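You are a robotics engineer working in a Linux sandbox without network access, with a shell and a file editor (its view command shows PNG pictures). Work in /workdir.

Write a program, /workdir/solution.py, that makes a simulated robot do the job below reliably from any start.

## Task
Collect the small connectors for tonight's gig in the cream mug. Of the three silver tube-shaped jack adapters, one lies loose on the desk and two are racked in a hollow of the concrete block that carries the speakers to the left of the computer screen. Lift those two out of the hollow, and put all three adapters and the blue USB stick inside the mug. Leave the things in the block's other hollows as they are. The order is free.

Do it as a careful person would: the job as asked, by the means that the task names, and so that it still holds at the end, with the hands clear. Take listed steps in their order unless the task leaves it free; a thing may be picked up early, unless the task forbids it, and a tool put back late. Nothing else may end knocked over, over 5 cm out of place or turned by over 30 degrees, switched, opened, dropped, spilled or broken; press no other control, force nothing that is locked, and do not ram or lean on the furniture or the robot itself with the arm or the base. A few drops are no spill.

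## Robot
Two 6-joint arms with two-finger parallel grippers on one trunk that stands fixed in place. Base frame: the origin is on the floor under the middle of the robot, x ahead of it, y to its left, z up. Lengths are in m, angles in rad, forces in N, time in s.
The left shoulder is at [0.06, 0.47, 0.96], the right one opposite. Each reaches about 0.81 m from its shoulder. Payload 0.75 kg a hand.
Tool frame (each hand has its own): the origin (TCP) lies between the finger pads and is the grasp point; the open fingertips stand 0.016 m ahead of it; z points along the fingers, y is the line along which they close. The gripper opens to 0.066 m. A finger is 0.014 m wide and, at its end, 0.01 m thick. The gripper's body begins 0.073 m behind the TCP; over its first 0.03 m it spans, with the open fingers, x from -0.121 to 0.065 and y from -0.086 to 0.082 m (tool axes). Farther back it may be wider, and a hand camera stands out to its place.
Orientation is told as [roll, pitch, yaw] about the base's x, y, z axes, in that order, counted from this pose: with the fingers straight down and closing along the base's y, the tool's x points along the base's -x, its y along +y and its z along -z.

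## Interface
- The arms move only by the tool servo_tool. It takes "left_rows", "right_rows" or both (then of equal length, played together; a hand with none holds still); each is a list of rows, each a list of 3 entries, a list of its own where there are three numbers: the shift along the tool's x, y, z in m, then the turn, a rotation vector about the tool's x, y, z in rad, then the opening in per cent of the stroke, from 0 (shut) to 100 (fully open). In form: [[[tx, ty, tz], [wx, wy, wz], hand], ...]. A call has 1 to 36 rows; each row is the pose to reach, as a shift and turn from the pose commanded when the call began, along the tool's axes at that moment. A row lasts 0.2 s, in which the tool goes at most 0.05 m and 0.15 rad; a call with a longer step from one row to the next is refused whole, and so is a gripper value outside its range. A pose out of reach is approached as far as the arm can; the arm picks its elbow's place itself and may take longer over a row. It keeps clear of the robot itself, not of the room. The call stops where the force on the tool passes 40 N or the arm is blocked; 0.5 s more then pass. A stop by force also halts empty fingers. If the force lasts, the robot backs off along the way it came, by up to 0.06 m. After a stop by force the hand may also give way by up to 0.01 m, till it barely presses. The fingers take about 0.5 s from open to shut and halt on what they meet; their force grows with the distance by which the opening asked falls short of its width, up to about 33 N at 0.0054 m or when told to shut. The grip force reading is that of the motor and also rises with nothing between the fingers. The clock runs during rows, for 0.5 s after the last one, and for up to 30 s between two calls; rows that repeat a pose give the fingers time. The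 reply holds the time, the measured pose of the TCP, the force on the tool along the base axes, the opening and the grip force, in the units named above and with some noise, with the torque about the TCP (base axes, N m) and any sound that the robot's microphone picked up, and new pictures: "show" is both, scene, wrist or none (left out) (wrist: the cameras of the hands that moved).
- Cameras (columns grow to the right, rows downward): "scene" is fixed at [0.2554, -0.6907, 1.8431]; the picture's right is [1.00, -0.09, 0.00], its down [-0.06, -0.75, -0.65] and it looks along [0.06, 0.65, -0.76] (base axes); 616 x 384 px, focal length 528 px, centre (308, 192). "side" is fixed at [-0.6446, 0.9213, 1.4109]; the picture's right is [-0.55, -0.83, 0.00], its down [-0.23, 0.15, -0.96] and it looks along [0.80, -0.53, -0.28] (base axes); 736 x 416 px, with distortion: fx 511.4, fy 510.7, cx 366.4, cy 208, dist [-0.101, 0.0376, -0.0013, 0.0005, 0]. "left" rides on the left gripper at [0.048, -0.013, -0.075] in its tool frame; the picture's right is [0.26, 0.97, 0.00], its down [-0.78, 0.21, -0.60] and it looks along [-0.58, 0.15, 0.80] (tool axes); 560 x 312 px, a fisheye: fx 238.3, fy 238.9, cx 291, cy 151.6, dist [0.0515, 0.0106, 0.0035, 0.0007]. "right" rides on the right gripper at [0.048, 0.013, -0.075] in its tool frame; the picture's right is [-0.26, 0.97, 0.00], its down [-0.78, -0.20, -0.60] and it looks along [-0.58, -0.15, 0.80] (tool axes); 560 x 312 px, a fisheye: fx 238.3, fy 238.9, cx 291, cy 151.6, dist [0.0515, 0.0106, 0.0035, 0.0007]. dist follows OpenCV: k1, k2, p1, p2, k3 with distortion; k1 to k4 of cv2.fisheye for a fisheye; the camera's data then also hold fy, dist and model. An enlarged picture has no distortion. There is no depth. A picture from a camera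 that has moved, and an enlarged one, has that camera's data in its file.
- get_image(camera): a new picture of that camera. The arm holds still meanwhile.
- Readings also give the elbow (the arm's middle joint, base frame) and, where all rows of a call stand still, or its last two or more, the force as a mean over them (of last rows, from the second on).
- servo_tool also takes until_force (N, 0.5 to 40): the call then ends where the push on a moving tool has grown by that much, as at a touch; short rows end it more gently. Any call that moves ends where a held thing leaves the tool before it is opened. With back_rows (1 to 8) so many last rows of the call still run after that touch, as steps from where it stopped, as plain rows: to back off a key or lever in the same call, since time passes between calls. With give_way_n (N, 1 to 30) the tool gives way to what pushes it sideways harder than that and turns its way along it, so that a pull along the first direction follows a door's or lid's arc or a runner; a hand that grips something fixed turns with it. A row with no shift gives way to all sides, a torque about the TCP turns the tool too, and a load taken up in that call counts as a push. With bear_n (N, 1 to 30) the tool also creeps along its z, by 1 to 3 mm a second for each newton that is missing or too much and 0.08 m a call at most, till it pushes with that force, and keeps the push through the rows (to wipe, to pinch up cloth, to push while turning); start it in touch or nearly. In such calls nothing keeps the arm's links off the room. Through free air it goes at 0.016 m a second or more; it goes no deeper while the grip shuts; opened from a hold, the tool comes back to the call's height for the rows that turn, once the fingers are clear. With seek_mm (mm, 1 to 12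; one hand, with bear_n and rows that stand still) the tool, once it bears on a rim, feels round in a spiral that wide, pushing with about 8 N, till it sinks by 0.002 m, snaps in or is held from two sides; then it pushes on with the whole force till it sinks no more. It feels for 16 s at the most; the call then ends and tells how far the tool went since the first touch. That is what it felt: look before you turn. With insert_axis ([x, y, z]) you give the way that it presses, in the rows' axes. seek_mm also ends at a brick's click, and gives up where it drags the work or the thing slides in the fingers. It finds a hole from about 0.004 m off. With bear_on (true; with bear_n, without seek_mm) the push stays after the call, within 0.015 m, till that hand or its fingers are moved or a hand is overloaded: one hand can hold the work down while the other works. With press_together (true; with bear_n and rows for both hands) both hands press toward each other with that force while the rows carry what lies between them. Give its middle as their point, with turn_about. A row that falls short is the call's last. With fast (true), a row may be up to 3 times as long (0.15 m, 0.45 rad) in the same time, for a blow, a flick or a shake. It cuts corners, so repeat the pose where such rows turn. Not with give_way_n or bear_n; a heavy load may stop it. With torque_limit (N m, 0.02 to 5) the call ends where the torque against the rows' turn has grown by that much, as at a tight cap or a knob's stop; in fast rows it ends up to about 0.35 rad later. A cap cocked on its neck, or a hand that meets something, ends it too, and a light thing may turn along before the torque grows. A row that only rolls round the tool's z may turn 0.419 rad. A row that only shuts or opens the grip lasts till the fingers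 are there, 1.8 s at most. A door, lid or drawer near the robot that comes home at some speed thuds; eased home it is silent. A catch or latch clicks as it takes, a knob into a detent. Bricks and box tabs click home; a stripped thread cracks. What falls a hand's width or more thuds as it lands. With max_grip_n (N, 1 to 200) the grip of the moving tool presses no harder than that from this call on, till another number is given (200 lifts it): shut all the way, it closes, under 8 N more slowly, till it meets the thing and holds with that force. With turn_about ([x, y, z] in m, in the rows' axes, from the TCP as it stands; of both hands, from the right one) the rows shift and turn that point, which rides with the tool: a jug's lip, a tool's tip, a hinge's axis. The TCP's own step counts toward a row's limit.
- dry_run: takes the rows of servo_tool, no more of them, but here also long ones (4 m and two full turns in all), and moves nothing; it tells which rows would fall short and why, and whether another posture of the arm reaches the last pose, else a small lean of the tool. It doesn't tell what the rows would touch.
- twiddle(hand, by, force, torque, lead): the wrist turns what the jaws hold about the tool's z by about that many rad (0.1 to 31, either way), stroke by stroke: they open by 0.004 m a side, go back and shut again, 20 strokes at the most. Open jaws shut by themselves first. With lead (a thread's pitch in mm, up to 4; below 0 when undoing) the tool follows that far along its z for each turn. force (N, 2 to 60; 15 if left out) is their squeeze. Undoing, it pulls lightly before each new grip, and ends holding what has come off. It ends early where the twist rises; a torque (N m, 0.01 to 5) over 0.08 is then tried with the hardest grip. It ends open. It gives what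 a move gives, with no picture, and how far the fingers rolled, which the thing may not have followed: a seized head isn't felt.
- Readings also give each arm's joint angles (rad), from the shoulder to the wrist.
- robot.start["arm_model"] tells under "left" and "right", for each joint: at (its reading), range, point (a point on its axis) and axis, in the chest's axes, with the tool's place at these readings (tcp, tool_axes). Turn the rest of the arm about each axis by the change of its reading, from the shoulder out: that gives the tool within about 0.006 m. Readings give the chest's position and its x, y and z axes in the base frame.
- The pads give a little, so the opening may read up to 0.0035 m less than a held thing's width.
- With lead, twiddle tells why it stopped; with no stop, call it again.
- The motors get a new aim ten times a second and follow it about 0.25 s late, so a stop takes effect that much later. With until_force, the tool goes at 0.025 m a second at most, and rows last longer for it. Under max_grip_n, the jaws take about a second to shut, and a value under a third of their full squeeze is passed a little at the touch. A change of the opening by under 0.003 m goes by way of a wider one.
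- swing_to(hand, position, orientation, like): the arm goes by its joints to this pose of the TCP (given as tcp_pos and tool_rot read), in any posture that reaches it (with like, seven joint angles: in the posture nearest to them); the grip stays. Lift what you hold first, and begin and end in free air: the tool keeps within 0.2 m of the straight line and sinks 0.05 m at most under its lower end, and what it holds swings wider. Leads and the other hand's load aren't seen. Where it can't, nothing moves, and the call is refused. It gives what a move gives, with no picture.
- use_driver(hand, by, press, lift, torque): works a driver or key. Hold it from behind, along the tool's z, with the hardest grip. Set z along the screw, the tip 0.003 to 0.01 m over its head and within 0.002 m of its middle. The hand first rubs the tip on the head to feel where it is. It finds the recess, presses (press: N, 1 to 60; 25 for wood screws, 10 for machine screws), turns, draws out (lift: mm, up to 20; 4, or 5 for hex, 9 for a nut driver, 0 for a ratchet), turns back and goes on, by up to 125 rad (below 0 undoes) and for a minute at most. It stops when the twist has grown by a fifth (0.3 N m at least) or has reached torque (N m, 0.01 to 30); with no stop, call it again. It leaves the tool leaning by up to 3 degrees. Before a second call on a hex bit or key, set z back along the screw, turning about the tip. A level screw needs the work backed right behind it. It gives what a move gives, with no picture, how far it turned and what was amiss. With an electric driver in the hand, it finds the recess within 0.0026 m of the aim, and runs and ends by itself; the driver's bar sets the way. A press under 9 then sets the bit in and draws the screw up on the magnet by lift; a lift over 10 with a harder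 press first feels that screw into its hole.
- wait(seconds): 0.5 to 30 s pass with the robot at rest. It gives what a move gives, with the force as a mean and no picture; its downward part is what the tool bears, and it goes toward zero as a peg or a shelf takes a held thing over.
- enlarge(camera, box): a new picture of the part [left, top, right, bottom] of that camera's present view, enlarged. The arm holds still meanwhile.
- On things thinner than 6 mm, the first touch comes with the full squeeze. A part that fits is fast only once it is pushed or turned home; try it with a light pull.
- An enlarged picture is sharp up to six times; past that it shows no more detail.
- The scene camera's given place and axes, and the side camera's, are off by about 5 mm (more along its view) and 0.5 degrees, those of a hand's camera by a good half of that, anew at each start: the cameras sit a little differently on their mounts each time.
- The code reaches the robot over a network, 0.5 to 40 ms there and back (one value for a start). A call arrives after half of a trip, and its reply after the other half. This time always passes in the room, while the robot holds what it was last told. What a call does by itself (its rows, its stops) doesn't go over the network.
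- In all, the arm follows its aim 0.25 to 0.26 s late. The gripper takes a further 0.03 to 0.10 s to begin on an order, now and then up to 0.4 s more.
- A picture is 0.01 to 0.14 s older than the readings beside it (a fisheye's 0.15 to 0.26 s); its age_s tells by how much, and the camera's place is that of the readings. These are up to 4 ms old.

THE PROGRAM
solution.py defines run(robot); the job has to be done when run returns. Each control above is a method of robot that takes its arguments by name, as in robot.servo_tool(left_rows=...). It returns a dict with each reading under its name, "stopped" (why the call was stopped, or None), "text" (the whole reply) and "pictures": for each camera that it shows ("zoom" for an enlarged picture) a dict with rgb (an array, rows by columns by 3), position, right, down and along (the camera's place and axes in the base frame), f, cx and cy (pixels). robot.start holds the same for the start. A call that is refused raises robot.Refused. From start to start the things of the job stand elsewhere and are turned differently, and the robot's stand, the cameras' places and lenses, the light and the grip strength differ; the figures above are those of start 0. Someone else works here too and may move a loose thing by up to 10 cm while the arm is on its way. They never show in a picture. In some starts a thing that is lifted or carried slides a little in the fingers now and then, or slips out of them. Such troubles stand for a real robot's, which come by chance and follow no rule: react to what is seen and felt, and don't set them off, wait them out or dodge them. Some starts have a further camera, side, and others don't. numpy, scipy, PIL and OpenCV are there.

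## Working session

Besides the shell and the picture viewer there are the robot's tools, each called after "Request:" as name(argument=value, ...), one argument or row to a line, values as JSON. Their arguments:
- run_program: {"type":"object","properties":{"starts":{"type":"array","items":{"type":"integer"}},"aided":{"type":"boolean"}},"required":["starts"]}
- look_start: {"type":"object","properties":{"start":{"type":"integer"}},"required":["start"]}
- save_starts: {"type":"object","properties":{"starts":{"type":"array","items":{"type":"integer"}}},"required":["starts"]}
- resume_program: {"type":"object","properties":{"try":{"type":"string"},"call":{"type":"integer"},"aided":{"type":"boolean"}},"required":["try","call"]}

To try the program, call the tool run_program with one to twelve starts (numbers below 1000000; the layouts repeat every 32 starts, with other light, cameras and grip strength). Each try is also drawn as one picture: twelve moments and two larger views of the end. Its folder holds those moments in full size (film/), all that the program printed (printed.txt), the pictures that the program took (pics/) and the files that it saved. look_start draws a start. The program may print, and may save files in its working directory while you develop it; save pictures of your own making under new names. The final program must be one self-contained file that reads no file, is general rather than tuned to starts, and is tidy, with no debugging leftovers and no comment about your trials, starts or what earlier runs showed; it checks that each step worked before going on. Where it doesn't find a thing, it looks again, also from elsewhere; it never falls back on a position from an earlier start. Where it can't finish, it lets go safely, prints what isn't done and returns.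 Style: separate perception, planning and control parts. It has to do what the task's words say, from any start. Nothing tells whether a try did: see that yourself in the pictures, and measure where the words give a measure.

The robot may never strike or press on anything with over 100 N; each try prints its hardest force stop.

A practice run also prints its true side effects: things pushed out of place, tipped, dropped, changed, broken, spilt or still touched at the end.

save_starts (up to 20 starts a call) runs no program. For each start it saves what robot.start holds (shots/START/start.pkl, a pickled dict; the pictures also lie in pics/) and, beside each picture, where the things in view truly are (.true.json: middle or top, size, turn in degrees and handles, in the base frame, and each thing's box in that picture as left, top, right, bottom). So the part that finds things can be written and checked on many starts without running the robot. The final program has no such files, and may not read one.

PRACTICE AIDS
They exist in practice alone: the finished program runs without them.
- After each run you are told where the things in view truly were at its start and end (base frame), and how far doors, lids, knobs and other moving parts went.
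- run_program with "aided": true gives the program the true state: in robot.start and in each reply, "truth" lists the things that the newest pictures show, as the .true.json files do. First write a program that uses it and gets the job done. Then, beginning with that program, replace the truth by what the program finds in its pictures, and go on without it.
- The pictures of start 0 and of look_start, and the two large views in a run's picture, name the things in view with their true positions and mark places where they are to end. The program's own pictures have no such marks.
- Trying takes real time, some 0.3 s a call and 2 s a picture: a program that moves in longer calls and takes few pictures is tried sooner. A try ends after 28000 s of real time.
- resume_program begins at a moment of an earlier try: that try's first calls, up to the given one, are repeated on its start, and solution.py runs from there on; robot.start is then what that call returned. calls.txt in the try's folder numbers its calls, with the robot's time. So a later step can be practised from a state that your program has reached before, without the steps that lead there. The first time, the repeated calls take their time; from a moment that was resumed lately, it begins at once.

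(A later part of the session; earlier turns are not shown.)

```bash
cd /workdir; cat src/60_job.py
```

```text
# =============================================================================
# The job
# =============================================================================

PARKED = pose((0.2, -0.55, 1.15), FINGERS_DOWN)
CALIBRATION_POSES = [pose((0.3, 0.55, 1.1), pointing(heading * DEG, dip * DEG))
                     for heading, dip in ((55, 28), (75, 40), (30, 60))]
SURVEY_POSES = [pose(position, pointing(heading * DEG, 25 * DEG)) for position, heading in
                (((0.33, 0.25, 1.08), 10), ((0.33, 0.45, 1.08), 15), ((0.3, 0.1, 1.1), 25), ((0.33, 0.65, 1.1), 10))]
DESK_SPOTS = (      # in the workplace's frame: ahead, left, and how far round the spot to look from
    (-0.15, -0.19, 0), (-0.14, -0.09, 0), (-0.26, -0.15, 0), (-0.06, -0.21, -1), (-0.22, -0.33, 1),
    (-0.26, -0.03, -0.5), (-0.1, -0.15, 1))
BEFORE_HOLLOW = (-0.13, 0, 0.05)
HOLLOW_VIEWPOINTS = ((-0.06, 0.038, 0.03), (-0.06, -0.033, 0.03), (-0.055, 0.0, 0.02))
SHELF_SPOTS = ((0.07, -0.47, 0), (0.07, -0.47, 0.6), (0.07, -0.33, 0), (0.07, -0.62, 0))
BEHIND_SHIM = np.array([-0.08, 0, 0.043])      # how a viewpoint shifts when the hand holds the shim
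OVER_SHIM = hand_at((0.03, 0, 0.015), 42 * DEG, -55 * DEG)      # in the shim's frame
MOST_RAKES = 4
MOST_LOANS = 3
MOST_STROKES = 5
SIGHT_DEPTH = 0.038     # with the fingers deeper in, the camera is too close to the block
MOST_TRIES = 5


class Job:
    def __init__(self, robot):
        self.robot = robot
        self.arm = Arm(robot, "left")
        self.eyes = Eyes(robot, self.arm)
        self.helper = Eyes(robot, Arm(robot, "right"))
        self.room = None
        self.mug_known = False
        self.mug_offset = np.zeros(3)       # how far the hand has slid it
        self.way_out = None
        self.wanted = {ADAPTER: 3, STICK: 1}
        self.left_racked = 0
        self.tried = []                     # where on the desk the hand has gone for a connector
        self.loans = MOST_LOANS             # how often the shim may still be borrowed
        self.shim_home = None
        self.shim_borrowed = False

    # --- the order of work ---------------------------------------------------

    def run(self):
        preparations = self.park_other_arm, self.calibrate, self.locate_block, self.locate_mug
        if all(self.persist(step) for step in preparations):
            self.collect()
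            self.tidy_up()
        self.persist(self.stand_clear)
        self.report()

    def report(self):
        missing = ", ".join(f"{count} x {shape.name}" for shape, count in self.wanted.items() if count)
        print(f"Not seen to go into the mug: {missing}." if missing else "All four connectors are in the mug.")
        if self.left_racked:
            print(f"Still in the hollow, out of the fingers' reach: {self.left_racked} x {ADAPTER.name}.")
        if self.shim_borrowed:
            print("The wooden shim was not seen back on the shelf.")
        if not (self.mug_known and self.mug_in_place()):
            print("The mug was not seen standing in its place.")

    def collect(self):
        """Empty the hollow and the desk; go round again for what has gone astray."""
        sources = [self.fetch_racked] + [functools.partial(self.fetch_loose, shape) for shape in self.wanted]
        for _ in range(3):
            for fetch in sources:
                for _ in range(MOST_TRIES):
                    self.persist(fetch)
                    if not self.arm.held:
                        break
                    shape = self.arm.held.shape
                    fit = shape in self.wanted and is_square(shape, self.arm.opening)
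                    self.persist(self.deliver if fit else self.put_down)
                    if self.arm.held:
                        return
            if not any(self.wanted.values()):
                return

    def tidy_up(self):
        """Empty the hand, slide the mug back, and look whether it still stands."""
        if self.arm.held:
            self.persist(self.put_down)
        if not self.mug_in_place():
            self.persist(lambda: self.slide_mug(-self.mug_offset))
        self.mug_known = False
        self.persist(self.locate_mug)

    def persist(self, step):
        """Try a step until it works, and tell whether it did."""
        for _ in range(MOST_TRIES):
            try:
                step()
                return True
            except (Setback, self.robot.Refused) as setback:
                print(f"Setback: {setback}")
                with contextlib.suppress(Setback, self.robot.Refused):
                    self.back_out()
        return False

    def back_out(self):
        if self.way_out:
            self.way_out()
            self.way_out = None

    def go(self, target):
        self.back_out()
        self.arm.travel(target, self.room)

    def grip(self, connector, frame=np.eye(4)):
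        """Shut the fingers on a connector whose pose is given in that frame."""
        before = self.arm.opening
        if not self.arm.feels_something():
            self.arm.set_opening(before)
            raise Setback(f"the fingers did not get the {connector.shape.name}")
        self.arm.held = as_held(connector, inverse(frame) @ self.arm.tool, self.arm.opening)

    # --- getting ready, and ending -------------------------------------------

    def park_other_arm(self):
        self.helper.arm.travel(PARKED)

    def calibrate(self):
        for tool in CALIBRATION_POSES:
            self.arm.travel(tool)
            self.arm.set_opening(STROKE)
            self.eyes.mount = np.eye(4)
            round_tips = lattice((-0.015, 0.015), (-0.04, 0.04), (0, -0.015))
            views = [self.eyes.look(), self.eyes.look_closely(place(self.arm.tool, TIP + round_tips))]
            self.arm.set_opening(0.022)
            views.append(self.eyes.look_closely(place(self.arm.tool, TIP + 0.6 * round_tips)))
            self.eyes.mount, merit = find_mount(views)
            if merit > 0.55:
                return
        raise Setback("the camera does not make out the fingers")

    def locate_block(self):
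        for tool in SURVEY_POSES:
            self.arm.travel(tool)
            self.arm.set_opening(STROKE)
            block, merit = find_block(self.eyes.look())
            if merit > 0.76:
                self.room = Room(block)
                return
        raise Setback("the concrete block was not found")

    def put_down(self):
        """Lay what the hand holds on a free part of the desk."""
        self.back_out()
        if self.arm.held:
            hand = self.arm.hand()
            tool = plan_put_down(self.room, self.arm.tool, hand)
            self.go(stand_off(tool, hand))
            self.way_out = self.rise
            self.arm.move(backed_up_to(tool, hand, self.room.desk + 0.02), 0.1, 0.003)
            self.arm.touch_down(0.06)
            self.arm.release(self.arm.opening + 0.015)

    def stand_clear(self):
        self.go(SURVEY_POSES[0])

    # --- the hollow ----------------------------------------------------------

    def fetch_racked(self):
        """Take an adapter out of the hollow; one that the fingers cannot get at is pulled forward first."""
        while self.wanted[ADAPTER] and not self.arm.held:
            faces = self.look_into_hollow()
            face, grasp = first_to_grasp(self.room, faces)
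            self.left_racked = 0 if grasp else len(faces)
            if grasp:
                self.take_barrel(face, grasp)
            elif faces and self.loans:
                self.use_shim()
            else:
                return

    def sight_block(self):
        block, merit = follow_block(self.eyes.look(), self.room.block)
        if merit < 0.6:
            raise Setback("the block's hollows were not recognised")
        self.room.block = self.eyes.wide.block = block

    def steer(self, target, within=0.001):
        """Bring the hand to a pose in the block's frame, by eye."""
        for _ in range(3):
            self.arm.move(self.room.block @ target, 0.025)
            if place(target, HEEL)[0] > SIGHT_DEPTH:
                return
            self.sight_block()
            if np.linalg.norm(place(self.arm.tool, TIP) - place(self.room.block @ target, TIP)) < within:
                return

    def in_block_frame(self):
        return inverse(self.room.block) @ self.arm.tool

    def draw_back(self, depth=-0.05):
        """Lift the fingers a little and draw them straight back until the heel is at that depth."""
        here = self.in_block_frame()
        way = place(here, HEEL)[0] - depth
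        if way > 0:
            self.arm.move(self.room.block @ shifted(here, (-min(way, 0.006), 0, 0.002)), within=0.003)
            self.arm.move(self.room.block @ shifted(here, (-way, 0, 0.005)), within=0.003)

    def viewpoint(self, heel, dip):
        """A pose for looking into the hollow. With the shim the hand stands back and lifts its tip out of the view."""
        return self.room.block @ (hand_at(BEHIND_SHIM + heel, dip - 4 * DEG) if self.arm.held else hand_at(heel, dip))

    def leave_hollow(self):
        """Draw the hand out and to the right, so that an adapter is not carried over the recorder's buttons."""
        here = self.in_block_frame()
        depth, aside, _ = place(here, HEEL)
        if self.arm.held and self.arm.held.shape == SHIM:
            self.draw_back(BEHIND_SHIM[0] - 0.05)
            self.arm.move(self.viewpoint(BEFORE_HOLLOW, 25 * DEG), 0.2, 0.01)
            return
        if self.arm.held and depth > -0.03:
            self.draw_back(WAY_OUT[0, 0])
            shift = min(WAY_OUT[0, 0] - depth, -0.002), WAY_OUT[0, 1] - aside, 0.005
            self.arm.move(self.room.block @ shifted(here, shift), within=0.0015)
        else:
            self.draw_back()
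        self.arm.move(self.room.block @ hand_at(np.r_[WAY_OUT[1], 0.025], 20 * DEG), 0.2, 0.01)

    def look_into_hollow(self):
        """The faces of the adapters in the hollow, those nearest to the way out first."""
        if self.way_out == self.leave_hollow:
            self.draw_back((BEHIND_SHIM[0] if self.arm.held else 0) - 0.05)
        else:
            self.go(self.viewpoint(BEFORE_HOLLOW, 25 * DEG))
            self.sight_block()
            self.way_out = self.leave_hollow
        if not self.arm.held:
            self.arm.set_opening(STROKE)
        views = []
        for heel in HOLLOW_VIEWPOINTS:
            self.arm.move(self.viewpoint(heel, 20 * DEG), 0.1, 0.004)
            if self.arm.held:
                self.sight_held_shim()
            self.sight_block()
            views.append(self.eyes.look_closely(place(self.room.block, 1.15 * MOUTHS[0])))
            views[-1].block = self.room.block
        faces = [face for merit, face in find_barrel_faces(views) if merit > (0.36 if self.arm.held else 0.42)]
        return sorted(faces, key=lambda face: face[0] + face[1] / 2)

    def enter(self, target, lead, face):
        """Steer along the hollow to just above a pose, halting with the leading point before the mouth and a deep face.

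        The way begins a little nearer to the middle, away from the mouth's edge.
        """
        above, (depth, aside, _) = raised(target, self.arm.hand()), place(target, lead)
        self.steer(shifted(above, (min(face[0], 0) - 0.012 - depth, np.clip(-aside, -0.003, 0.003), 0)), 0.002)
        if face[0] > 0.018:
            self.steer(shifted(above, (face[0] - 0.008 - depth) * X), 0.002)
        self.steer(above, 0.002)

    def take_barrel(self, face, grasp):
        self.arm.set_opening(grasp.opening)
        self.enter(grasp.tool, HEEL, face)
        self.arm.press(self.room.block @ shifted(grasp.tool, -AMPLE_GAP * Z))
        self.grip(Item(ADAPTER, pose(np.r_[face[:2], AXIS_HEIGHT])), self.room.block)

    # --- the shim ------------------------------------------------------------

    def use_shim(self):
        """Borrow the shim from the shelf, which only the right hand reaches, for one adapter; then put it back."""
        lend, give_back = (functools.partial(self.pass_shim, *pair, itertools.cycle(MEETINGS))
                           for pair in ((self.helper, self.eyes), (self.eyes, self.helper)))
        self.go(backed(MEETINGS[0] @ SHIM_HOLDS["left"], 0.12))
        if self.persist(self.take_shim) and self.persist(lend):
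            self.loans -= 1
            self.persist(self.pull_forward)
        else:
            self.loans = 0
        if self.arm.held:
            self.persist(give_back)
        if self.helper.arm.held:
            self.persist(self.lay_shim_back)
        self.persist(self.park_other_arm)

    def sight_shim(self, eyes, guess, leeway):
        """The shim's pose near a guess, from an enlarged picture."""
        eyes.look(past_load=True)
        shim, merit = follow_shim(eyes.look_closely(around(place(guess, SHIM.points()), leeway)), guess, leeway)
        if merit < 0.7:
            raise Setback("the shim is not where it was")
        return shim

    def sight_held_shim(self):
        shim, merit = fit_held_shim(self.eyes.look(past_load=True), self.arm.tool @ self.arm.held.pose)
        if merit < 0.4:
            raise Setback("the shim was not made out in the fingers")
        self.arm.held = Item(SHIM, inverse(self.arm.tool) @ shim)

    def search_shim(self):
        eyes, arm = self.helper, self.helper.arm
        for ahead, left, round_by in SHELF_SPOTS:
            spot = place(self.room.frame, (ahead, left, BLOCK_FOOT))
            tool = plan_view(self.room, spot, round_by, arm.side)
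            if tool is not None:
                arm.travel(tool, self.room)
                arm.set_opening(STROKE)
                shim, merit = find_shim(eyes.look(), spot, 0.12)
                if merit > 0.7:
                    return shim
        raise Setback("no shim was found on the shelf")

    def take_shim(self):
        """Grip the shim's end by its edges; if the hand cannot get square to it, rake the shim nearer first."""
        arm, shim = self.helper.arm, self.stand_before_shim(self.search_shim(), OVER_SHIM)
        if self.shim_home is None:
            self.shim_home = shim
        for _ in range(MOST_RAKES):
            rake = plan_rake(shim, self.shim_home)
            if not rake:
                break
            start, way = rake
            self.land(start, 0)
            arm.bear_down(way)
            self.back_out()
            shim = self.stand_before_shim(shifted(shim, 0.5 * way), OVER_SHIM)
        shim = self.stand_before_shim(shim, plan_shim_grip(shim))
        hold = plan_shim_grip(shim)
        arm.move(backed(shim @ hold, 0.06), within=0.002)
        shim, _ = fit_shim(self.helper.look(), shim, [0.004] * 3 + [0.005] * 3)
        self.land(shim @ hold, SHIM_OPENING)
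        arm.set_opening(SHIM.width + 0.008)
        arm.bear_down()
        self.grip_shim(arm)
        self.shim_borrowed = True
        self.back_out()

    def stand_before_shim(self, shim, tool):
        """Look at the shim from where the way to a pose in its frame begins."""
        self.helper.arm.travel(backed(shim @ tool, 0.11), self.room)
        self.helper.arm.set_opening(STROKE)
        return self.sight_shim(self.helper, shim, 0.03)

    def land(self, tool, opening):
        """Bring the right hand down on the shelf."""
        arm, self.way_out = self.helper.arm, self.leave_shelf
        arm.set_opening(opening)
        arm.move(shifted(tool, 0.016 * Z), within=0.0015)
        arm.touch_down(0.05)

    def grip_shim(self, arm):
        if not arm.feels_something() or abs(arm.opening - SHIM.width) > 0.004:
            arm.set_opening(SHIM_OPENING)
            raise Setback("the fingers did not get the shim")
        arm.held = Item(SHIM, inverse(SHIM_HOLDS[arm.side]))

    def leave_shelf(self):
        arm = self.helper.arm
        arm.move(shifted(arm.tool, 0.01 * Z), 0.025, 0.005)
        arm.move(shifted(backed(arm.tool, 0.04), 0.03 * Z), 0.1, 0.01)

    def pass_shim(self, giver, taker, meetings):
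        """Hand the shim over in the air: the giver holds it out, and the taker steers round its free end."""
        if not giver.arm.held:
            raise Setback("the shim is lost")
        arm, hold, shim = taker.arm, SHIM_HOLDS[taker.arm.side], next(meetings)
        self.back_out()
        arm.travel(backed(shim @ hold, 0.12), self.room)
        arm.set_opening(STROKE)
        giver.arm.travel(shim @ inverse(giver.arm.held.pose), self.room)
        self.way_out = functools.partial(arm.move, arm.tool, 0.1, 0.01)
        for distance, leeway in ((0.07, 0.036), (0.035, 0.009), (0, 0.009)):
            arm.move(backed(shim @ hold, distance), within=0.0015)
            shim = self.sight_shim(taker, shim, leeway)
        arm.move(shim @ hold)
        self.grip_shim(arm)
        self.way_out = None
        giver.arm.release(SHIM_OPENING)
        giver.arm.move(backed(giver.arm.tool, 0.1), 0.1, 0.01)

    def pull_forward(self):
        """Stroke the nearest adapter to the front with the shim, until the fingers can get at one."""
        for _ in range(MOST_STROKES):
            faces = self.look_into_hollow() if self.arm.held else []
            if not faces or any(is_handy(self.room, face) for face in faces):
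                return
            high, low, down, drawn = plan_stroke(self.room, self.arm.held, self.arm.opening, faces[0])
            self.enter(high, self.arm.held.at(0), faces[0])
            self.steer(low, 0.002)
            self.arm.press(self.room.block @ down)
            self.arm.press(self.room.block @ drawn, 0.025)
            self.arm.move(self.room.block @ shifted(drawn, (0.002, 0, 0.013)), within=0.002)

    def lay_shim_back(self):
        arm, shim = self.helper.arm, plan_shim_return(self.shim_home)
        if arm.held:
            tool = shim @ SHIM_HOLDS[arm.side]
            arm.travel(shifted(backed(tool, 0.07), 0.02 * Z), self.room)
            self.land(shifted(tool, 0.008 * Z), 0)
            arm.release(0.03)
            self.back_out()
        self.stand_before_shim(shim, OVER_SHIM)
        self.shim_borrowed = False

    # --- the desk ------------------------------------------------------------

    def desk_views(self, spots):
        """Look at these spots of the desk one after the other: yields the spot and the picture."""
        for ahead, left, round_by in spots:
            spot = self.room.spot(ahead, left)
            tool = plan_view(self.room, spot, round_by)
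            if tool is not None:
                self.go(tool)
                if not self.arm.held:
                    self.arm.set_opening(STROKE)
                yield spot, self.eyes.look()

    def sightings(self, shape):
        """Yields the connectors of this shape on the desk, view after view. One look will do if none is missing."""
        self.locate_mug()
        missing = self.wanted[shape] > (self.left_racked if shape == ADAPTER else 0)
        for spot, view in self.desk_views(DESK_SPOTS if missing else DESK_SPOTS[:1]):
            self.note_mug(view)
            for merit, guess in find_connectors(view, shape, spot, 0.16, 0.0015, count=4):
                middle = guess.middle()
                if merit > 0.24 and self.room.on_desk(middle) and self.room.in_sight(view.camera[:3, 3], middle):
                    zoom = self.eyes.look_closely(middle + circle(0.06))
                    merit, found = find_connectors(zoom, shape, middle - shape.height / 2 * Z, 0.012, 0.001)[0]
                    if merit > 0.48:
                        yield with_plug(zoom, found) if shape.blue else found

    def search(self, shape):
        """A connector of this shape on the desk, or None. What was tried twice may be a false sighting, and waits."""
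        def tries(connector):
            return sum(np.linalg.norm(connector.middle() - spot) < 0.025 for spot in self.tried)

        doubtful = []
        for connector in self.sightings(shape):
            if tries(connector) < 2:
                return connector
            doubtful.append(connector)
        return min(doubtful, key=tries, default=None)

    def sight_connector(self, view, connector, desk, reach):
        """The connector as this picture shows it, lying on a desk at that level."""
        middle, camera = connector.middle(), view.camera[:3, 3]
        level = desk + connector.shape.height / 2
        spot = camera + (middle - camera) * (level - camera[2]) / (middle[2] - camera[2])
        heading = heading_of(connector.pose[:3, 0])
        merit, found = find_again(view, connector.shape, np.r_[spot[:2], desk], reach, heading)
        if merit < 0.3:
            raise Setback(f"the {connector.shape.name} is not where it was")
        return found

    def fetch_loose(self, shape):
        connector = None if self.arm.held else self.search(shape)
        if connector:
            self.tried.append(connector.middle())
            self.pick_up(*self.line_up(connector))

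    def make_room(self, connector):
        """A grasp for a connector. If the mug leaves only an awkward one, it is slid aside first."""
        self.locate_mug()
        grasp = plan_desk_grasp(self.room, connector, EASY_COST)
        if grasp is None:
            others = [self.search(shape) for shape, count in self.wanted.items() if count and shape != connector.shape]
            shift = plan_mug_shift(self.room, connector, filter(None, others), self.arm.joints)
            if shift is not None:
                self.slide_mug(shift)
            grasp = plan_desk_grasp(self.room, connector)
        if grasp is None:
            raise Setback(f"the hand has no room at the {connector.shape.name}")
        return grasp

    def line_up(self, connector):
        """Bring the hand over a connector, in a way that leaves it room: gives the connector and the grasp."""
        for last in (False, False, True):
            grasp, before = self.make_room(connector), connector.middle()
            hand = hand_points(grasp.opening)
            self.go(stand_off(connector.pose @ grasp.tool, hand))
            view = self.eyes.look()
            connector = self.sight_connector(view, connector, connector.ground(), 0.035)
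            drift = connector.middle() - before
            if not self.note_mug(view) and np.linalg.norm(drift) < 0.015:    # an error of the readings shifts both
                self.room.mug = shifted(self.room.mug, drift)
            gap = approach_gap(self.room, connector.pose @ grasp.tool, hand)
            if gap > 0 if last else gap > min(grasp.gap - 0.002, 0.006) and self.mug_known:
                return connector, grasp
        raise Setback(f"the hand has no room at the {connector.shape.name}")

    def pick_up(self, connector, grasp):
        """Steer the fingers down round a connector, without turning the hand, and shut them."""
        shape, desk, hand = connector.shape, connector.ground(), hand_points(grasp.opening)
        axes, tip = (connector.pose @ grasp.tool)[:3, :3], place(grasp.tool, TIP)

        def above(level):
            return backed_up_to(pose(place(connector.pose, tip), axes) @ pose(-TIP), hand, level)

        self.arm.set_opening(grasp.opening)
        self.way_out = self.rise
        for height in (0.06, 0.025):
            self.arm.move(above(desk + height), 0.08, 0.002)
            connector = self.sight_connector(self.eyes.look(), connector, desk, 0.015)
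        level = desk + 0.014
        for tolerance in (0.004, 0.005, 0.007):
            self.arm.move(above(level), within=0.001)
            desk = self.arm.touch_down(0.05, axes[:, 2])
            connector = self.sight_connector(self.eyes.look(), connector, desk, 0.012)
            miss = place(inverse(connector.pose), place(self.arm.tool, TIP)) - tip
            if np.abs(miss[:2]).max() < tolerance:
                break
            level = desk + 0.005
            self.arm.move(backed_up_to(self.arm.tool, hand, level), within=0.003)
        else:
            raise Setback(f"the fingers did not get round the {shape.name}")
        lean = abs(self.arm.tool[2, 1])
        if lean * grasp.opening > 0.005:    # the lower finger of a leaning hand leaves the desk as it closes
            self.arm.set_opening((grasp.opening + shape.width) / 2)
        self.arm.press(shifted(self.arm.tool, -(0.001 + lean * (grasp.opening - shape.width)) * Z))
        self.grip(connector)

    def rise(self):
        """Draw back along the fingers to the height for travel."""
        self.arm.move(backed_up_to(self.arm.tool, self.arm.hand(), self.room.desk + TRAVEL_HEIGHT), 0.1, 0.005)

    # --- the mug -------------------------------------------------------------

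    def locate_mug(self):
        """Find the mug and its handle, unless they are known."""
        if self.mug_known:
            return
        for spot, view in self.desk_views(DESK_SPOTS):
            mug, merit = find_mug(view, spot, 0.2, 0.04)
            if merit > 0.2:
                foot = np.r_[mug[:2, 3], spot[2]]
                tool = plan_view(self.room, foot + 0.04 * Z)
                if tool is not None:
                    self.go(tool)
                    view = self.eyes.look()
                    mug, merit = find_mug(view, foot, 0.12, 0.04)
            if merit > 0.45:
                self.room.mug, self.mug_known = with_handle(view, mug), True
                return
        raise Setback("the mug was not found")

    def note_mug(self, view, reach=0.13):
        """Follow the mug if the picture shows it, and tell whether it does. Moved far, it may have turned too."""
        mug, merit = find_mug(view, self.room.mug[:3, 3], reach)
        if merit > 0.42:
            shift = mug[:3, 3] - self.room.mug[:3, 3]
            self.room.mug = shifted(self.room.mug, shift)
            self.mug_known &= np.linalg.norm(shift[:2]) < 0.04
        return merit > 0.42

    def sight_mug(self, reach):
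        if not (self.note_mug(self.eyes.look(), reach) and self.mug_known):
            self.mug_known = False
            raise Setback("the mug is not where it was")

    def enter_mug(self, entry, hand):
        """Steer the hand down to a pose that counts from the mug's foot."""
        self.go(way_into_mug(self.room.mug, entry, hand)[0])
        self.sight_mug(0.13)
        self.way_out = self.rise
        self.arm.move(way_into_mug(self.room.mug, entry, hand)[1], 0.08, 0.002)
        self.sight_mug(0.02)
        _, over, inside = way_into_mug(self.room.mug, entry, hand)
        self.arm.move(over, within=0.001)
        self.way_out = self.leave_mug
        self.arm.move(inside, within=0.002)

    def leave_mug(self):
        above = self.room.mug[2, 3] + MUG_HEIGHT + 0.032 - lowest(self.arm.tool, self.arm.hand())
        self.arm.move(shifted(self.arm.tool, above * Z), 0.1, 0.005)

    def mug_in_place(self):
        return np.linalg.norm(self.mug_offset) < 0.015

    def slide_mug(self, shift):
        """Take the mug by its wall and slide it over the desk."""
        self.locate_mug()
        entry = plan_pinch(self.room, shift, self.arm.joints)
        if entry is None or self.arm.held:
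            raise Setback("the hand cannot take the mug")
        self.arm.set_opening(PINCH_OPENING)
        self.enter_mug(entry, hand_points(PINCH_OPENING))
        start, mug, offset = self.arm.tool, self.room.mug, self.mug_offset
        try:
            if self.arm.feels_something():
                self.arm.move(shifted(start, shift), within=0.003)
        finally:
            self.room.mug = shifted(mug, (self.arm.tool - start)[:3, 3])
            self.arm.set_opening(PINCH_OPENING)
            self.back_out()
            self.mug_known &= self.note_mug(self.eyes.look())
            self.mug_offset = offset + (self.room.mug - mug)[:3, 3] * [1, 1, 0]
        if np.linalg.norm(self.mug_offset - offset - shift) > 0.015:
            raise Setback("the mug did not follow the hand")

    def deliver(self):
        """Lower the held connector into the mug and let it go there."""
        self.back_out()
        held = self.arm.held
        if not held:
            return
        self.locate_mug()
        opening = max(self.arm.opening, held.shape.width) + RELEASE_PLAY
        hand = np.vstack([hand_points(opening), held.points()])
        self.enter_mug(plan_release(self.room, hand, held, self.arm.joints), hand)
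        load = place(inverse(self.room.mug) @ self.arm.tool, held.middle())
        if load[2] > MUG_HEIGHT or np.linalg.norm(load[:2]) > MUG_ROOM:
            raise Setback(f"the {held.shape.name} did not get into the mug")
        self.arm.release(opening)
        self.back_out()
        if self.arm.feels_something():
            self.arm.held = held
            raise Setback(f"the {held.shape.name} is still in the fingers")
        self.wanted[held.shape] = max(self.wanted[held.shape] - 1, 0)
        print(f"A {held.shape.name} is in the mug.")


def run(robot):
    Job(robot).run()
```

```bash
cd /workdir; cat src/35_shim.py src/30_desk.py; cat tmp/an082.py; cat tmp/lab.py
```

```text
# --- the wooden shim (frame: x from its round end to its square one, z up) ----

def shim_rim(step=0.001):
    """Points all round the shim, and the outward normals there."""
    corners, normals = [], []
    for quarter, radius in enumerate((0.0035, 0.0075, 0.0075, 0.0035)):
        outward = circle(1, count=16)[np.arange(4 * quarter, 4 * quarter + 5) % 16]
        centre = SHIM.length / 2 * X + np.sign(outward[2]) * (np.array([SHIM.length, SHIM.width, 0]) / 2 - radius)
        corners.append(centre + radius * outward)
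        normals.append(outward)
    loop, outward = (np.vstack(part + part[:1])[:21] for part in (corners, normals))
    return resampled(loop, loop, step), resampled(outward, loop, step)


def shim_edges(camera, count=72):
    """The shim's silhouette for a camera in its frame, in even steps as seen from there; its normals point outwards."""
    points, outward = shim_rim()
    facing = np.tanh(20 * (unit(camera - points) * outward).sum(1))
    points[:, 2] = -facing * np.sign(camera[2]) * SHIM.height / 2
    sights = unit(points - camera)
    return resampled(points, sights, run_lengths(sights)[-1] / count)[::1 if camera[2] < 0 else -1]


def shim_step(inside, outside):
    """The strength of an edge round orange wood, which may glare white, from 0 to 1."""
    paler = np.maximum((inside - outside) @ [1, 0, -1], 0)
    within, beyond = (np.maximum(ramp(-coolness(side), 0.7, 1.2), ramp(side[..., 1], 170, 230))
                      for side in (inside, outside))
    return np.maximum(paler / (paler + 8 + 0.1 * inside[..., 0]), within * (1 - beyond) * colour_step(inside, outside))


def fit_shim(view, guess, spread, pivot=SHIM.length / 2 * X):
    """The shim's pose from its outline, and the merit of the fit. spread and pivot count in its own frame."""
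    edges = shim_edges(place(inverse(guess), view.camera[:3, 3]))

    def moved(change):
        return guess @ pose(pivot) @ nudge(change) @ pose(-pivot)

    change, merit = fit_outline([view], lambda view, change: [view.pixels(place(moved(change), edges))],
                                spread, (0.045, 0.03, 0.02, 0.014, 0.01, 0.007, 0.005), shim_step)
    return moved(change), merit


def follow_shim(view, guess, leeway):
    """The shim's pose near a guess, and the merit of the fit."""
    camera, middle = view.camera[:3, 3], place(guess, SHIM.length / 2 * X)
    edges, sight = shim_edges(place(inverse(guess), camera))[::2], unit(middle - camera)
    across, steps, tilts = unit(np.cross(sight, guess[:3, 0])), span(-leeway, leeway, 0.003), span(-8, 8, 4) * DEG
    shifts = lattice(steps, steps) @ [across, np.cross(sight, across)]
    gap, trials = 0.002 * view.focal[0] / np.linalg.norm(middle - camera), []
    for nearer, yaw, pitch in lattice(span(-leeway, leeway, 0.018), tilts, tilts):
        trial = pose(middle - nearer * sight, guess[:3, :3] @ turn((0, pitch, yaw))) @ pose(-SHIM.length / 2 * X)
        support = edge_support(view, [view.pixels(place(trial, edges) + shifts[:, None])], gap, shim_step)
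        trials.append((support.max(), shifted(trial, shifts[support.argmax()])))
    trials.sort(key=lambda pair: -pair[0])
    fits = [fit_shim(view, trial, [0.01] * 3 + [0.04, 0.07, 0.07]) for _, trial in trials[:6]]
    return max(fits, key=lambda fit: fit[1])


def fit_held_shim(view, guess):
    """The pose of the shim in the fingers, where it can pivot but hardly slide; and the merit of the fit."""
    pivot = place(inverse(guess) @ view.hand, TIP / 2)
    trials = [guess @ pose(pivot, turn(pitch * Y)) @ pose(-pivot) for pitch in span(-12, 12, 3) * DEG]
    return max((fit_shim(view, trial, [0.001, 0.001, 0.0007, 0.01, 0.05, 0.01], pivot) for trial in trials),
               key=lambda fit: fit[1])


def find_shim(view, spot, reach):
    """The shim, lying within reach of a point of the shelf with its round end to the right; and the merit."""
    cell, margin = 0.002, 0.076
    places, colours, seen = top_view(view, spot, reach + margin, cell)
    orange = ramp(narrow_parts(colours[..., 0] - colours[..., 2], 0.03 / cell), 10, 50)
    steps, headings, merits = span(-margin, margin, cell), span(0, 176, 4) * DEG, []
    for heading in headings:
        local = lattice(steps, steps, [0]).reshape(len(steps), -1, 3) @ turn(heading * Z)
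        outside = box_distance(local + SHIM.length / 2 * X, *SHIM.parts()[0])
        beside = np.abs(outside - 0.007) < 0.004
        merits.append(mean_under(outside < 0, orange, seen, 0.8) - mean_under(beside, orange, seen))
    which, *best = np.unravel_index(np.argmax(merits), np.shape(merits))
    return follow_shim(view, level_pose(places[tuple(best)], headings[which]) @ pose(-SHIM.length / 2 * X), 0.04)


# --- the things on the desk --------------------------------------------------

def top_view(view, middle, reach, cell):
    """The picture laid on a level plane: the places, their colours and which of them it shows."""
    steps = span(-reach, reach, cell)
    places = (middle + lattice(steps, steps, [0])).reshape(len(steps), -1, 3)
    pixels = view.pixels(places)
    return places, view.colours(pixels), view.shows(pixels)


def coolness(colours):
    """Blue against red. The wood of the desk is the warmest thing, in light and in shade."""
    return np.log((colours[..., 2] + 10) / (colours[..., 0] + 10))


def ramp(values, low, high):
    return np.clip((values - low) / (high - low), 0, 1).astype(np.float32)


def mean_under(kernel, values, seen, least=0.6):
    """The mean of the seen values under a kernel; it sinks where too few are seen."""
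    kernel = (kernel / kernel.sum()).astype(np.float32)
    sums = cv2.filter2D(np.dstack([values * seen, seen]).astype(np.float32), -1, kernel, borderType=cv2.BORDER_CONSTANT)
    return sums[..., 0] / np.maximum(sums[..., 1], least)


def narrow_parts(image, width):
    """What rises above its surroundings in an image and is less than so many cells wide."""
    size = int(width / 2) * 2 + 1
    return image - cv2.morphologyEx(image, cv2.MORPH_OPEN, np.ones((size, size), np.uint8))


def busyness(colours, seen, cell):
    """The relative change of colour per millimetre at the edges round each cell."""
    slopes = np.gradient(cv2.GaussianBlur(np.log(colours + 10), (0, 0), 0.0004 / cell), 1000 * cell, axis=(0, 1))
    steepness = np.sqrt(np.square(slopes).sum(0).mean(-1)) * cv2.erode(seen.astype(np.uint8), None)
    disc = cv2.getStructuringElement(cv2.MORPH_ELLIPSE, (int(0.009 / cell) | 1,) * 2)
    return cv2.morphologyEx(steepness, cv2.MORPH_CLOSE, disc)


def creaminess(colours, wood):
    red, green, blue = np.moveaxis(colours, -1, 0)
    return ramp(coolness(colours) - wood, 0.25, 0.6) * ramp(green, 90, 190) * (red > blue)


def connector_looks(shape, colours, seen, cell, known):
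    """For each cell of a top view, how like a body, a plug and the bare desk it looks.

    Where the thing is known to be, a paler blue will do for the stick, since glare washes
    it out, and sharp edges will do for an adapter, since it mirrors the desk.
    """
    cool = coolness(colours)
    wood = np.percentile(cool[seen], 10)
    smooth = cv2.GaussianBlur(np.where(seen, cool, 2), (0, 0), 0.001 / cell)
    ground = smooth - narrow_parts(smooth, 0.026 / cell)
    blue = ramp(cool - wood, 0.6, 1.0) if known and shape.blue else ramp(cool - wood, 1.2, 1.6)
    odd = ramp(cool - ground, 0.1, 0.35)
    bare = 1 - np.maximum(odd, ramp(ground - wood, 0.45, 0.7))
    if shape.blue:
        dark = ramp(narrow_parts(-np.log(colours[..., 1] + 10), 0.04 / cell), 0.3, 0.7)
        return blue, (odd + dark) / 2 * (1 - blue), bare
    other = np.maximum(blue, ramp(cool - wood, 0.4, 0.7) * ramp(colours[..., 1], 170, 210))
    other = cv2.dilate(other - narrow_parts(other, 0.004 / cell), np.ones((int(0.004 / cell) | 1,) * 2, np.uint8))
    metal = odd * (1 - other)
    if known:
        busy = ramp(busyness(colours, seen, cell), 0.035, 0.1)
        metal, bare = 0.4 * metal + 0.6 * busy, 0.4 * bare + 0.6 * (1 - busy)
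    return metal, metal, bare


def find_connectors(view, shape, spot, reach, cell, headings=None, count=1):
    """Connectors that lie within reach of a point of the desk: (merit, connector), best first."""
    known = headings is not None
    headings = headings if known else span(0, 350, 10) * DEG
    margin, middle = 0.044, spot + shape.height / 2 * Z
    places, colours, seen = top_view(view, middle, reach + margin, cell)
    if seen.mean() < 0.05:
        raise Setback("that part of the desk is out of the camera's sight")
    body_look, plug_look, bare = connector_looks(shape, colours, seen, cell, known)
    steps, sight = span(-margin, margin, cell), middle - view.camera[:3, 3]
    ray = np.outer(span(-0.3, 0.3, 0.15) * shape.height, sight / sight[2])
    rays = lattice(steps, steps, [0]).reshape(len(steps), -1, 1, 3) + ray
    merits = []
    for heading in headings:
        local = rays @ turn(heading * Z) + shape.length / 2 * X
        body, plug = (box_distance(local, *box).min(-1) for box in shape.parts())
        thick, thin = mean_under(body < 0, body_look, seen), mean_under((plug < 0) & (body > 0), plug_look, seen)
        fill = 0.85 * thick + 0.15 * thin if shape.blue else np.sqrt(np.maximum(thick * thin, 0))
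        outside, (along, across, _) = np.minimum(body, plug), np.moveaxis(local[:, :, 2], -1, 0)
        sides = (along < 0, along > shape.length, across > 0, across < 0)
        taken = [mean_under((outside > 0.002) & (outside < 0.008) & side, 1 - bare, seen, 0.3) for side in sides]
        merits.append(fill - 0.5 * np.mean(taken[2:], 0) - 0.5 * np.max(taken, 0))
    merit, best_heading = np.max(merits, 0), np.argmax(merits, 0)
    merit[np.abs(places - spot)[..., :2].max(-1) > reach] = -1
    found = []
    for _ in range(count):
        best = np.unravel_index(merit.argmax(), merit.shape)
        lying = level_pose(places[best], headings[best_heading[best]]) @ pose(-shape.length / 2 * X)
        found.append((merit[best], Item(shape, lying)))
        merit[np.linalg.norm(places - places[best], axis=-1) < 0.04] = -1
    return found


def grain_heading(view, connector):
    """The connector's heading, from the way that its edges and glints run."""
    places, colours, seen = top_view(view, connector.middle(), 0.032, 0.0005)
    local = place(inverse(connector.pose), places)
    near = np.min([box_distance(local, *box) for box in connector.shape.parts()], 0) < 0.003
    near &= cv2.erode(seen.astype(np.uint8), np.ones((7, 7), np.uint8)) > 0
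    slope_x, slope_y = np.gradient(cv2.GaussianBlur(np.log(colours + 10), (0, 0), 1), axis=(0, 1))
    rough = heading_of(connector.pose[:3, 0])
    slopes = ((slope_y - 1j * slope_x) * np.exp(-1j * rough))[near]
    return rough + np.angle((slopes ** 2)[np.abs(slopes.imag) < 0.6 * np.abs(slopes.real)].sum()) / 2


def find_again(view, shape, spot, reach, heading):
    """A connector whose place and heading are roughly known, found closely: (merit, connector)."""
    _, rough = find_connectors(view, shape, spot, reach, 0.0007, heading + span(-20, 20, 8) * DEG)[0]
    foot = rough.middle() - shape.height / 2 * Z
    return find_connectors(view, shape, foot, 0.006, 0.0007, [grain_heading(view, rough)])[0]


def with_plug(view, stick):
    """The stick, turned end for end if the outline of its plug shows better that way."""
    _, (low, high) = stick.shape.parts()
    corners = [(low[0] + 0.003, low[1], high[2]), (high[0], low[1], high[2]), high, (low[0] + 0.003, high[1], high[2])]
    sides = [np.linspace(*ends, 8)[1:-1] for ends in zip(corners, corners[1:])]
    shifts = lattice(span(-0.005, 0.005, 0.0005), span(-0.003, 0.003, 0.0005), [0])
    gap = max(1.0, 0.0006 * view.focal[0] / np.linalg.norm(stick.middle() - view.camera[:3, 3]))

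    def support(option):
        curves = [view.pixels(place(option.pose, side + shifts[:, None])) for side in sides]
        return np.prod([edge_support(view, [curve], gap) for curve in curves], 0).max()

    return max(stick, Item(stick.shape, stick.pose @ level_pose(low[0] * X, np.pi)), key=support)


def mug_edges(camera):
    """The edge of a mug's bore and its silhouette, as a camera sees them; all in the mug's frame."""
    facing, half = heading_of(camera), np.arccos(min(MUG_RADIUS / np.hypot(*camera[:2]), 1))

    def arc(radius, height, first, last):
        angle = facing + np.linspace(first, last, int(abs(last - first) / 0.13) + 2)
        return np.column_stack([radius * np.cos(angle), radius * np.sin(angle), height + 0 * angle])

    lip = MUG_HEIGHT - 0.002
    top, foot = arc(MUG_RADIUS, lip, half, 2 * np.pi - half), arc(MUG_RADIUS, 0.003, -half, half)
    wall = [foot, np.linspace(top[-1], foot[0], 10), np.linspace(foot[-1], top[0], 10)]
    return [arc(MUG_BORE, lip, 2 * np.pi, 0), top] + (wall if half > 0.7 else [])


def fit_mug(view, guess):
    """The mug's pose from its edges, and the merit of the fit, which sinks if the rim is hidden."""
    camera, rim = place(inverse(guess), view.camera[:3, 3]), pose(MUG_HEIGHT * Z)
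    edges = mug_edges(camera)

    def outline(view, change):
        return [view.pixels(place(guess @ rim @ nudge(np.r_[change, 0]) @ inverse(rim), edge)) for edge in edges]

    reaches = np.array([0.006, 0.005, 0.0035, 0.0025, 0.0015, 0.001]) / np.linalg.norm(camera - MUG_HEIGHT * Z)
    change, merit = fit_outline([view], outline, [0.008, 0.008, 0.012, 0.04, 0.04], reaches, rising_step)
    return shifted(guess, change[:3]), merit * min(view.shows(outline(view, change)[0]).mean() / 0.5, 1)


def find_mug(view, spot, reach, slack=0.016):
    """The upright mug within reach of a point of the desk, whose level may be off by slack, and the fit's merit."""
    cell, fits = 0.0015, []
    steps = span(-0.048, 0.048, cell)
    radius = np.hypot(*np.meshgrid(steps, steps))
    above = max(view.camera[2, 3] - spot[2] - MUG_HEIGHT, 0.05)
    for rise in np.linspace(-slack, slack, int(20 * slack / above) + 2):
        places, colours, seen = top_view(view, spot + (MUG_HEIGHT + rise) * Z, reach + 0.048, cell)
        if seen.mean() < 0.05:
            continue
        cream = creaminess(colours, np.percentile(coolness(colours[seen]), 10))
        rim, outside, inside = (mean_under((radius > low) & (radius < high), cream, seen) for low, high in
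                                ((MUG_BORE, MUG_RADIUS), (MUG_RADIUS + 0.002, 0.047), (0.026, MUG_BORE - 0.002)))
        score = (rim - 0.5 * (outside + inside)) * (np.abs(places - spot)[..., :2].max(-1) <= reach)
        best = np.unravel_index(score.argmax(), score.shape)
        fits.append(fit_mug(view, pose(places[best] - MUG_HEIGHT * Z)))
    return max(fits, key=lambda fit: fit[1], default=(None, 0))


def with_handle(view, mug):
    """The mug's pose, turned to where the picture shows its handle or cannot show it."""
    body, covered = place(mug, MUG_OUTLINE * [1.05, 1.05, 1]), np.zeros(view.rgb.shape[:2], np.uint8)
    cv2.fillConvexPoly(covered, cv2.convexHull(view.pixels(body).astype(np.int32)), 255)
    turned = [level_pose(mug[:3, 3], heading) for heading in np.arange(0, 360, 3) * DEG]
    pixels = view.pixels(np.array([place(option, HANDLE_LOOP) for option in turned]))
    seen, colours = view.shows(pixels) & (view.colours(pixels, covered) == 0), view.colours(pixels)
    cream = creaminess(colours, np.percentile(coolness(colours), 10))
    score = np.where(seen, cream, 0.3).mean(1)
    return turned[np.argmax(sum(np.roll(score, shift) for shift in range(-2, 3)))]
exec(open('dev/tr.py').read())
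T=[]
for run in ('082_start383','082_start382','082_start300'):
    r=Run(run); ids=[i for i,p in enumerate(r.pics) if p['tag']=='lab' and p.get('model')!='fisheye']
    row=[]
    for i in ids:
        v=r[i]; t=time.process_time(); S,m=follow_shim(v,MEETINGS[0],.045)
        tr=[x for x in v.p['truth'] if x['name']=='wooden shim']
        print(run,i,'%.2f'%m,(place(S,.065*X)*1e3).round(),'h%.1f p%.1f r%.1f'%(heading_of(S[:3,0])/DEG,np.arcsin(S[2,0])/DEG,np.arcsin(S[2,1])/DEG),tr and (np.round(np.array(tr[0]['centre'])*1e3),tr[0]['yaw'],tr[0]['tilt']),'%.1fs'%(time.process_time()-t))
        im=draw(v,[v.pixels(place(S,shim_rim(.006)[0]))],1,gamma=.8); row.append(cv2.resize(im,(300,300),interpolation=cv2.INTER_AREA)[::-1,::-1])
    T+=[np.hstack(row[0::2]),np.hstack(row[1::2])]
cv2.imwrite('tmp/z.png',cv2.resize(np.vstack(T),None,fx=.7,fy=.7,interpolation=cv2.INTER_AREA)[...,::-1])
LOOK=hand_at((SHIM.length+0.05,0,-0.07),-25*DEG,np.pi,TIP)
def _collect(s):
    s.go(backed(MEETINGS[0] @ SHIM_HOLDS["left"], 0.12))
    if not s.persist(s.take_shim): return
    STACK.append('lab'); s.back_out()
    M=MEETINGS[0]; s.arm.travel(backed(M@LOOK,.05),s.room); s.arm.set_opening(STROKE)
    for droop,off in ((0,(0,0,0)),(10,(0,0,0)),(-8,(0.015,0,.02)),(10,(-.015,0,-.02)),(20,(0,0,0))):
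        S=shifted(M@pose(.022*X,turn(droop*DEG*Y))@pose(-.022*X),off)
        s.helper.arm.travel(S@inverse(s.helper.arm.held.pose),s.room)
        for L in (LOOK,hand_at((SHIM.length+0.055,0,-0.05),-12*DEG,np.pi,TIP)):
            s.arm.move(M@L,.1,.003)
            s.eyes.look(past_load=True); s.eyes.look_closely(around(place(M,SHIM.points()),.045))
Job.collect=_collect
Job.tidy_up=lambda s:None
Job.stand_clear=lambda s:None
Job.locate_mug=lambda s:None
```

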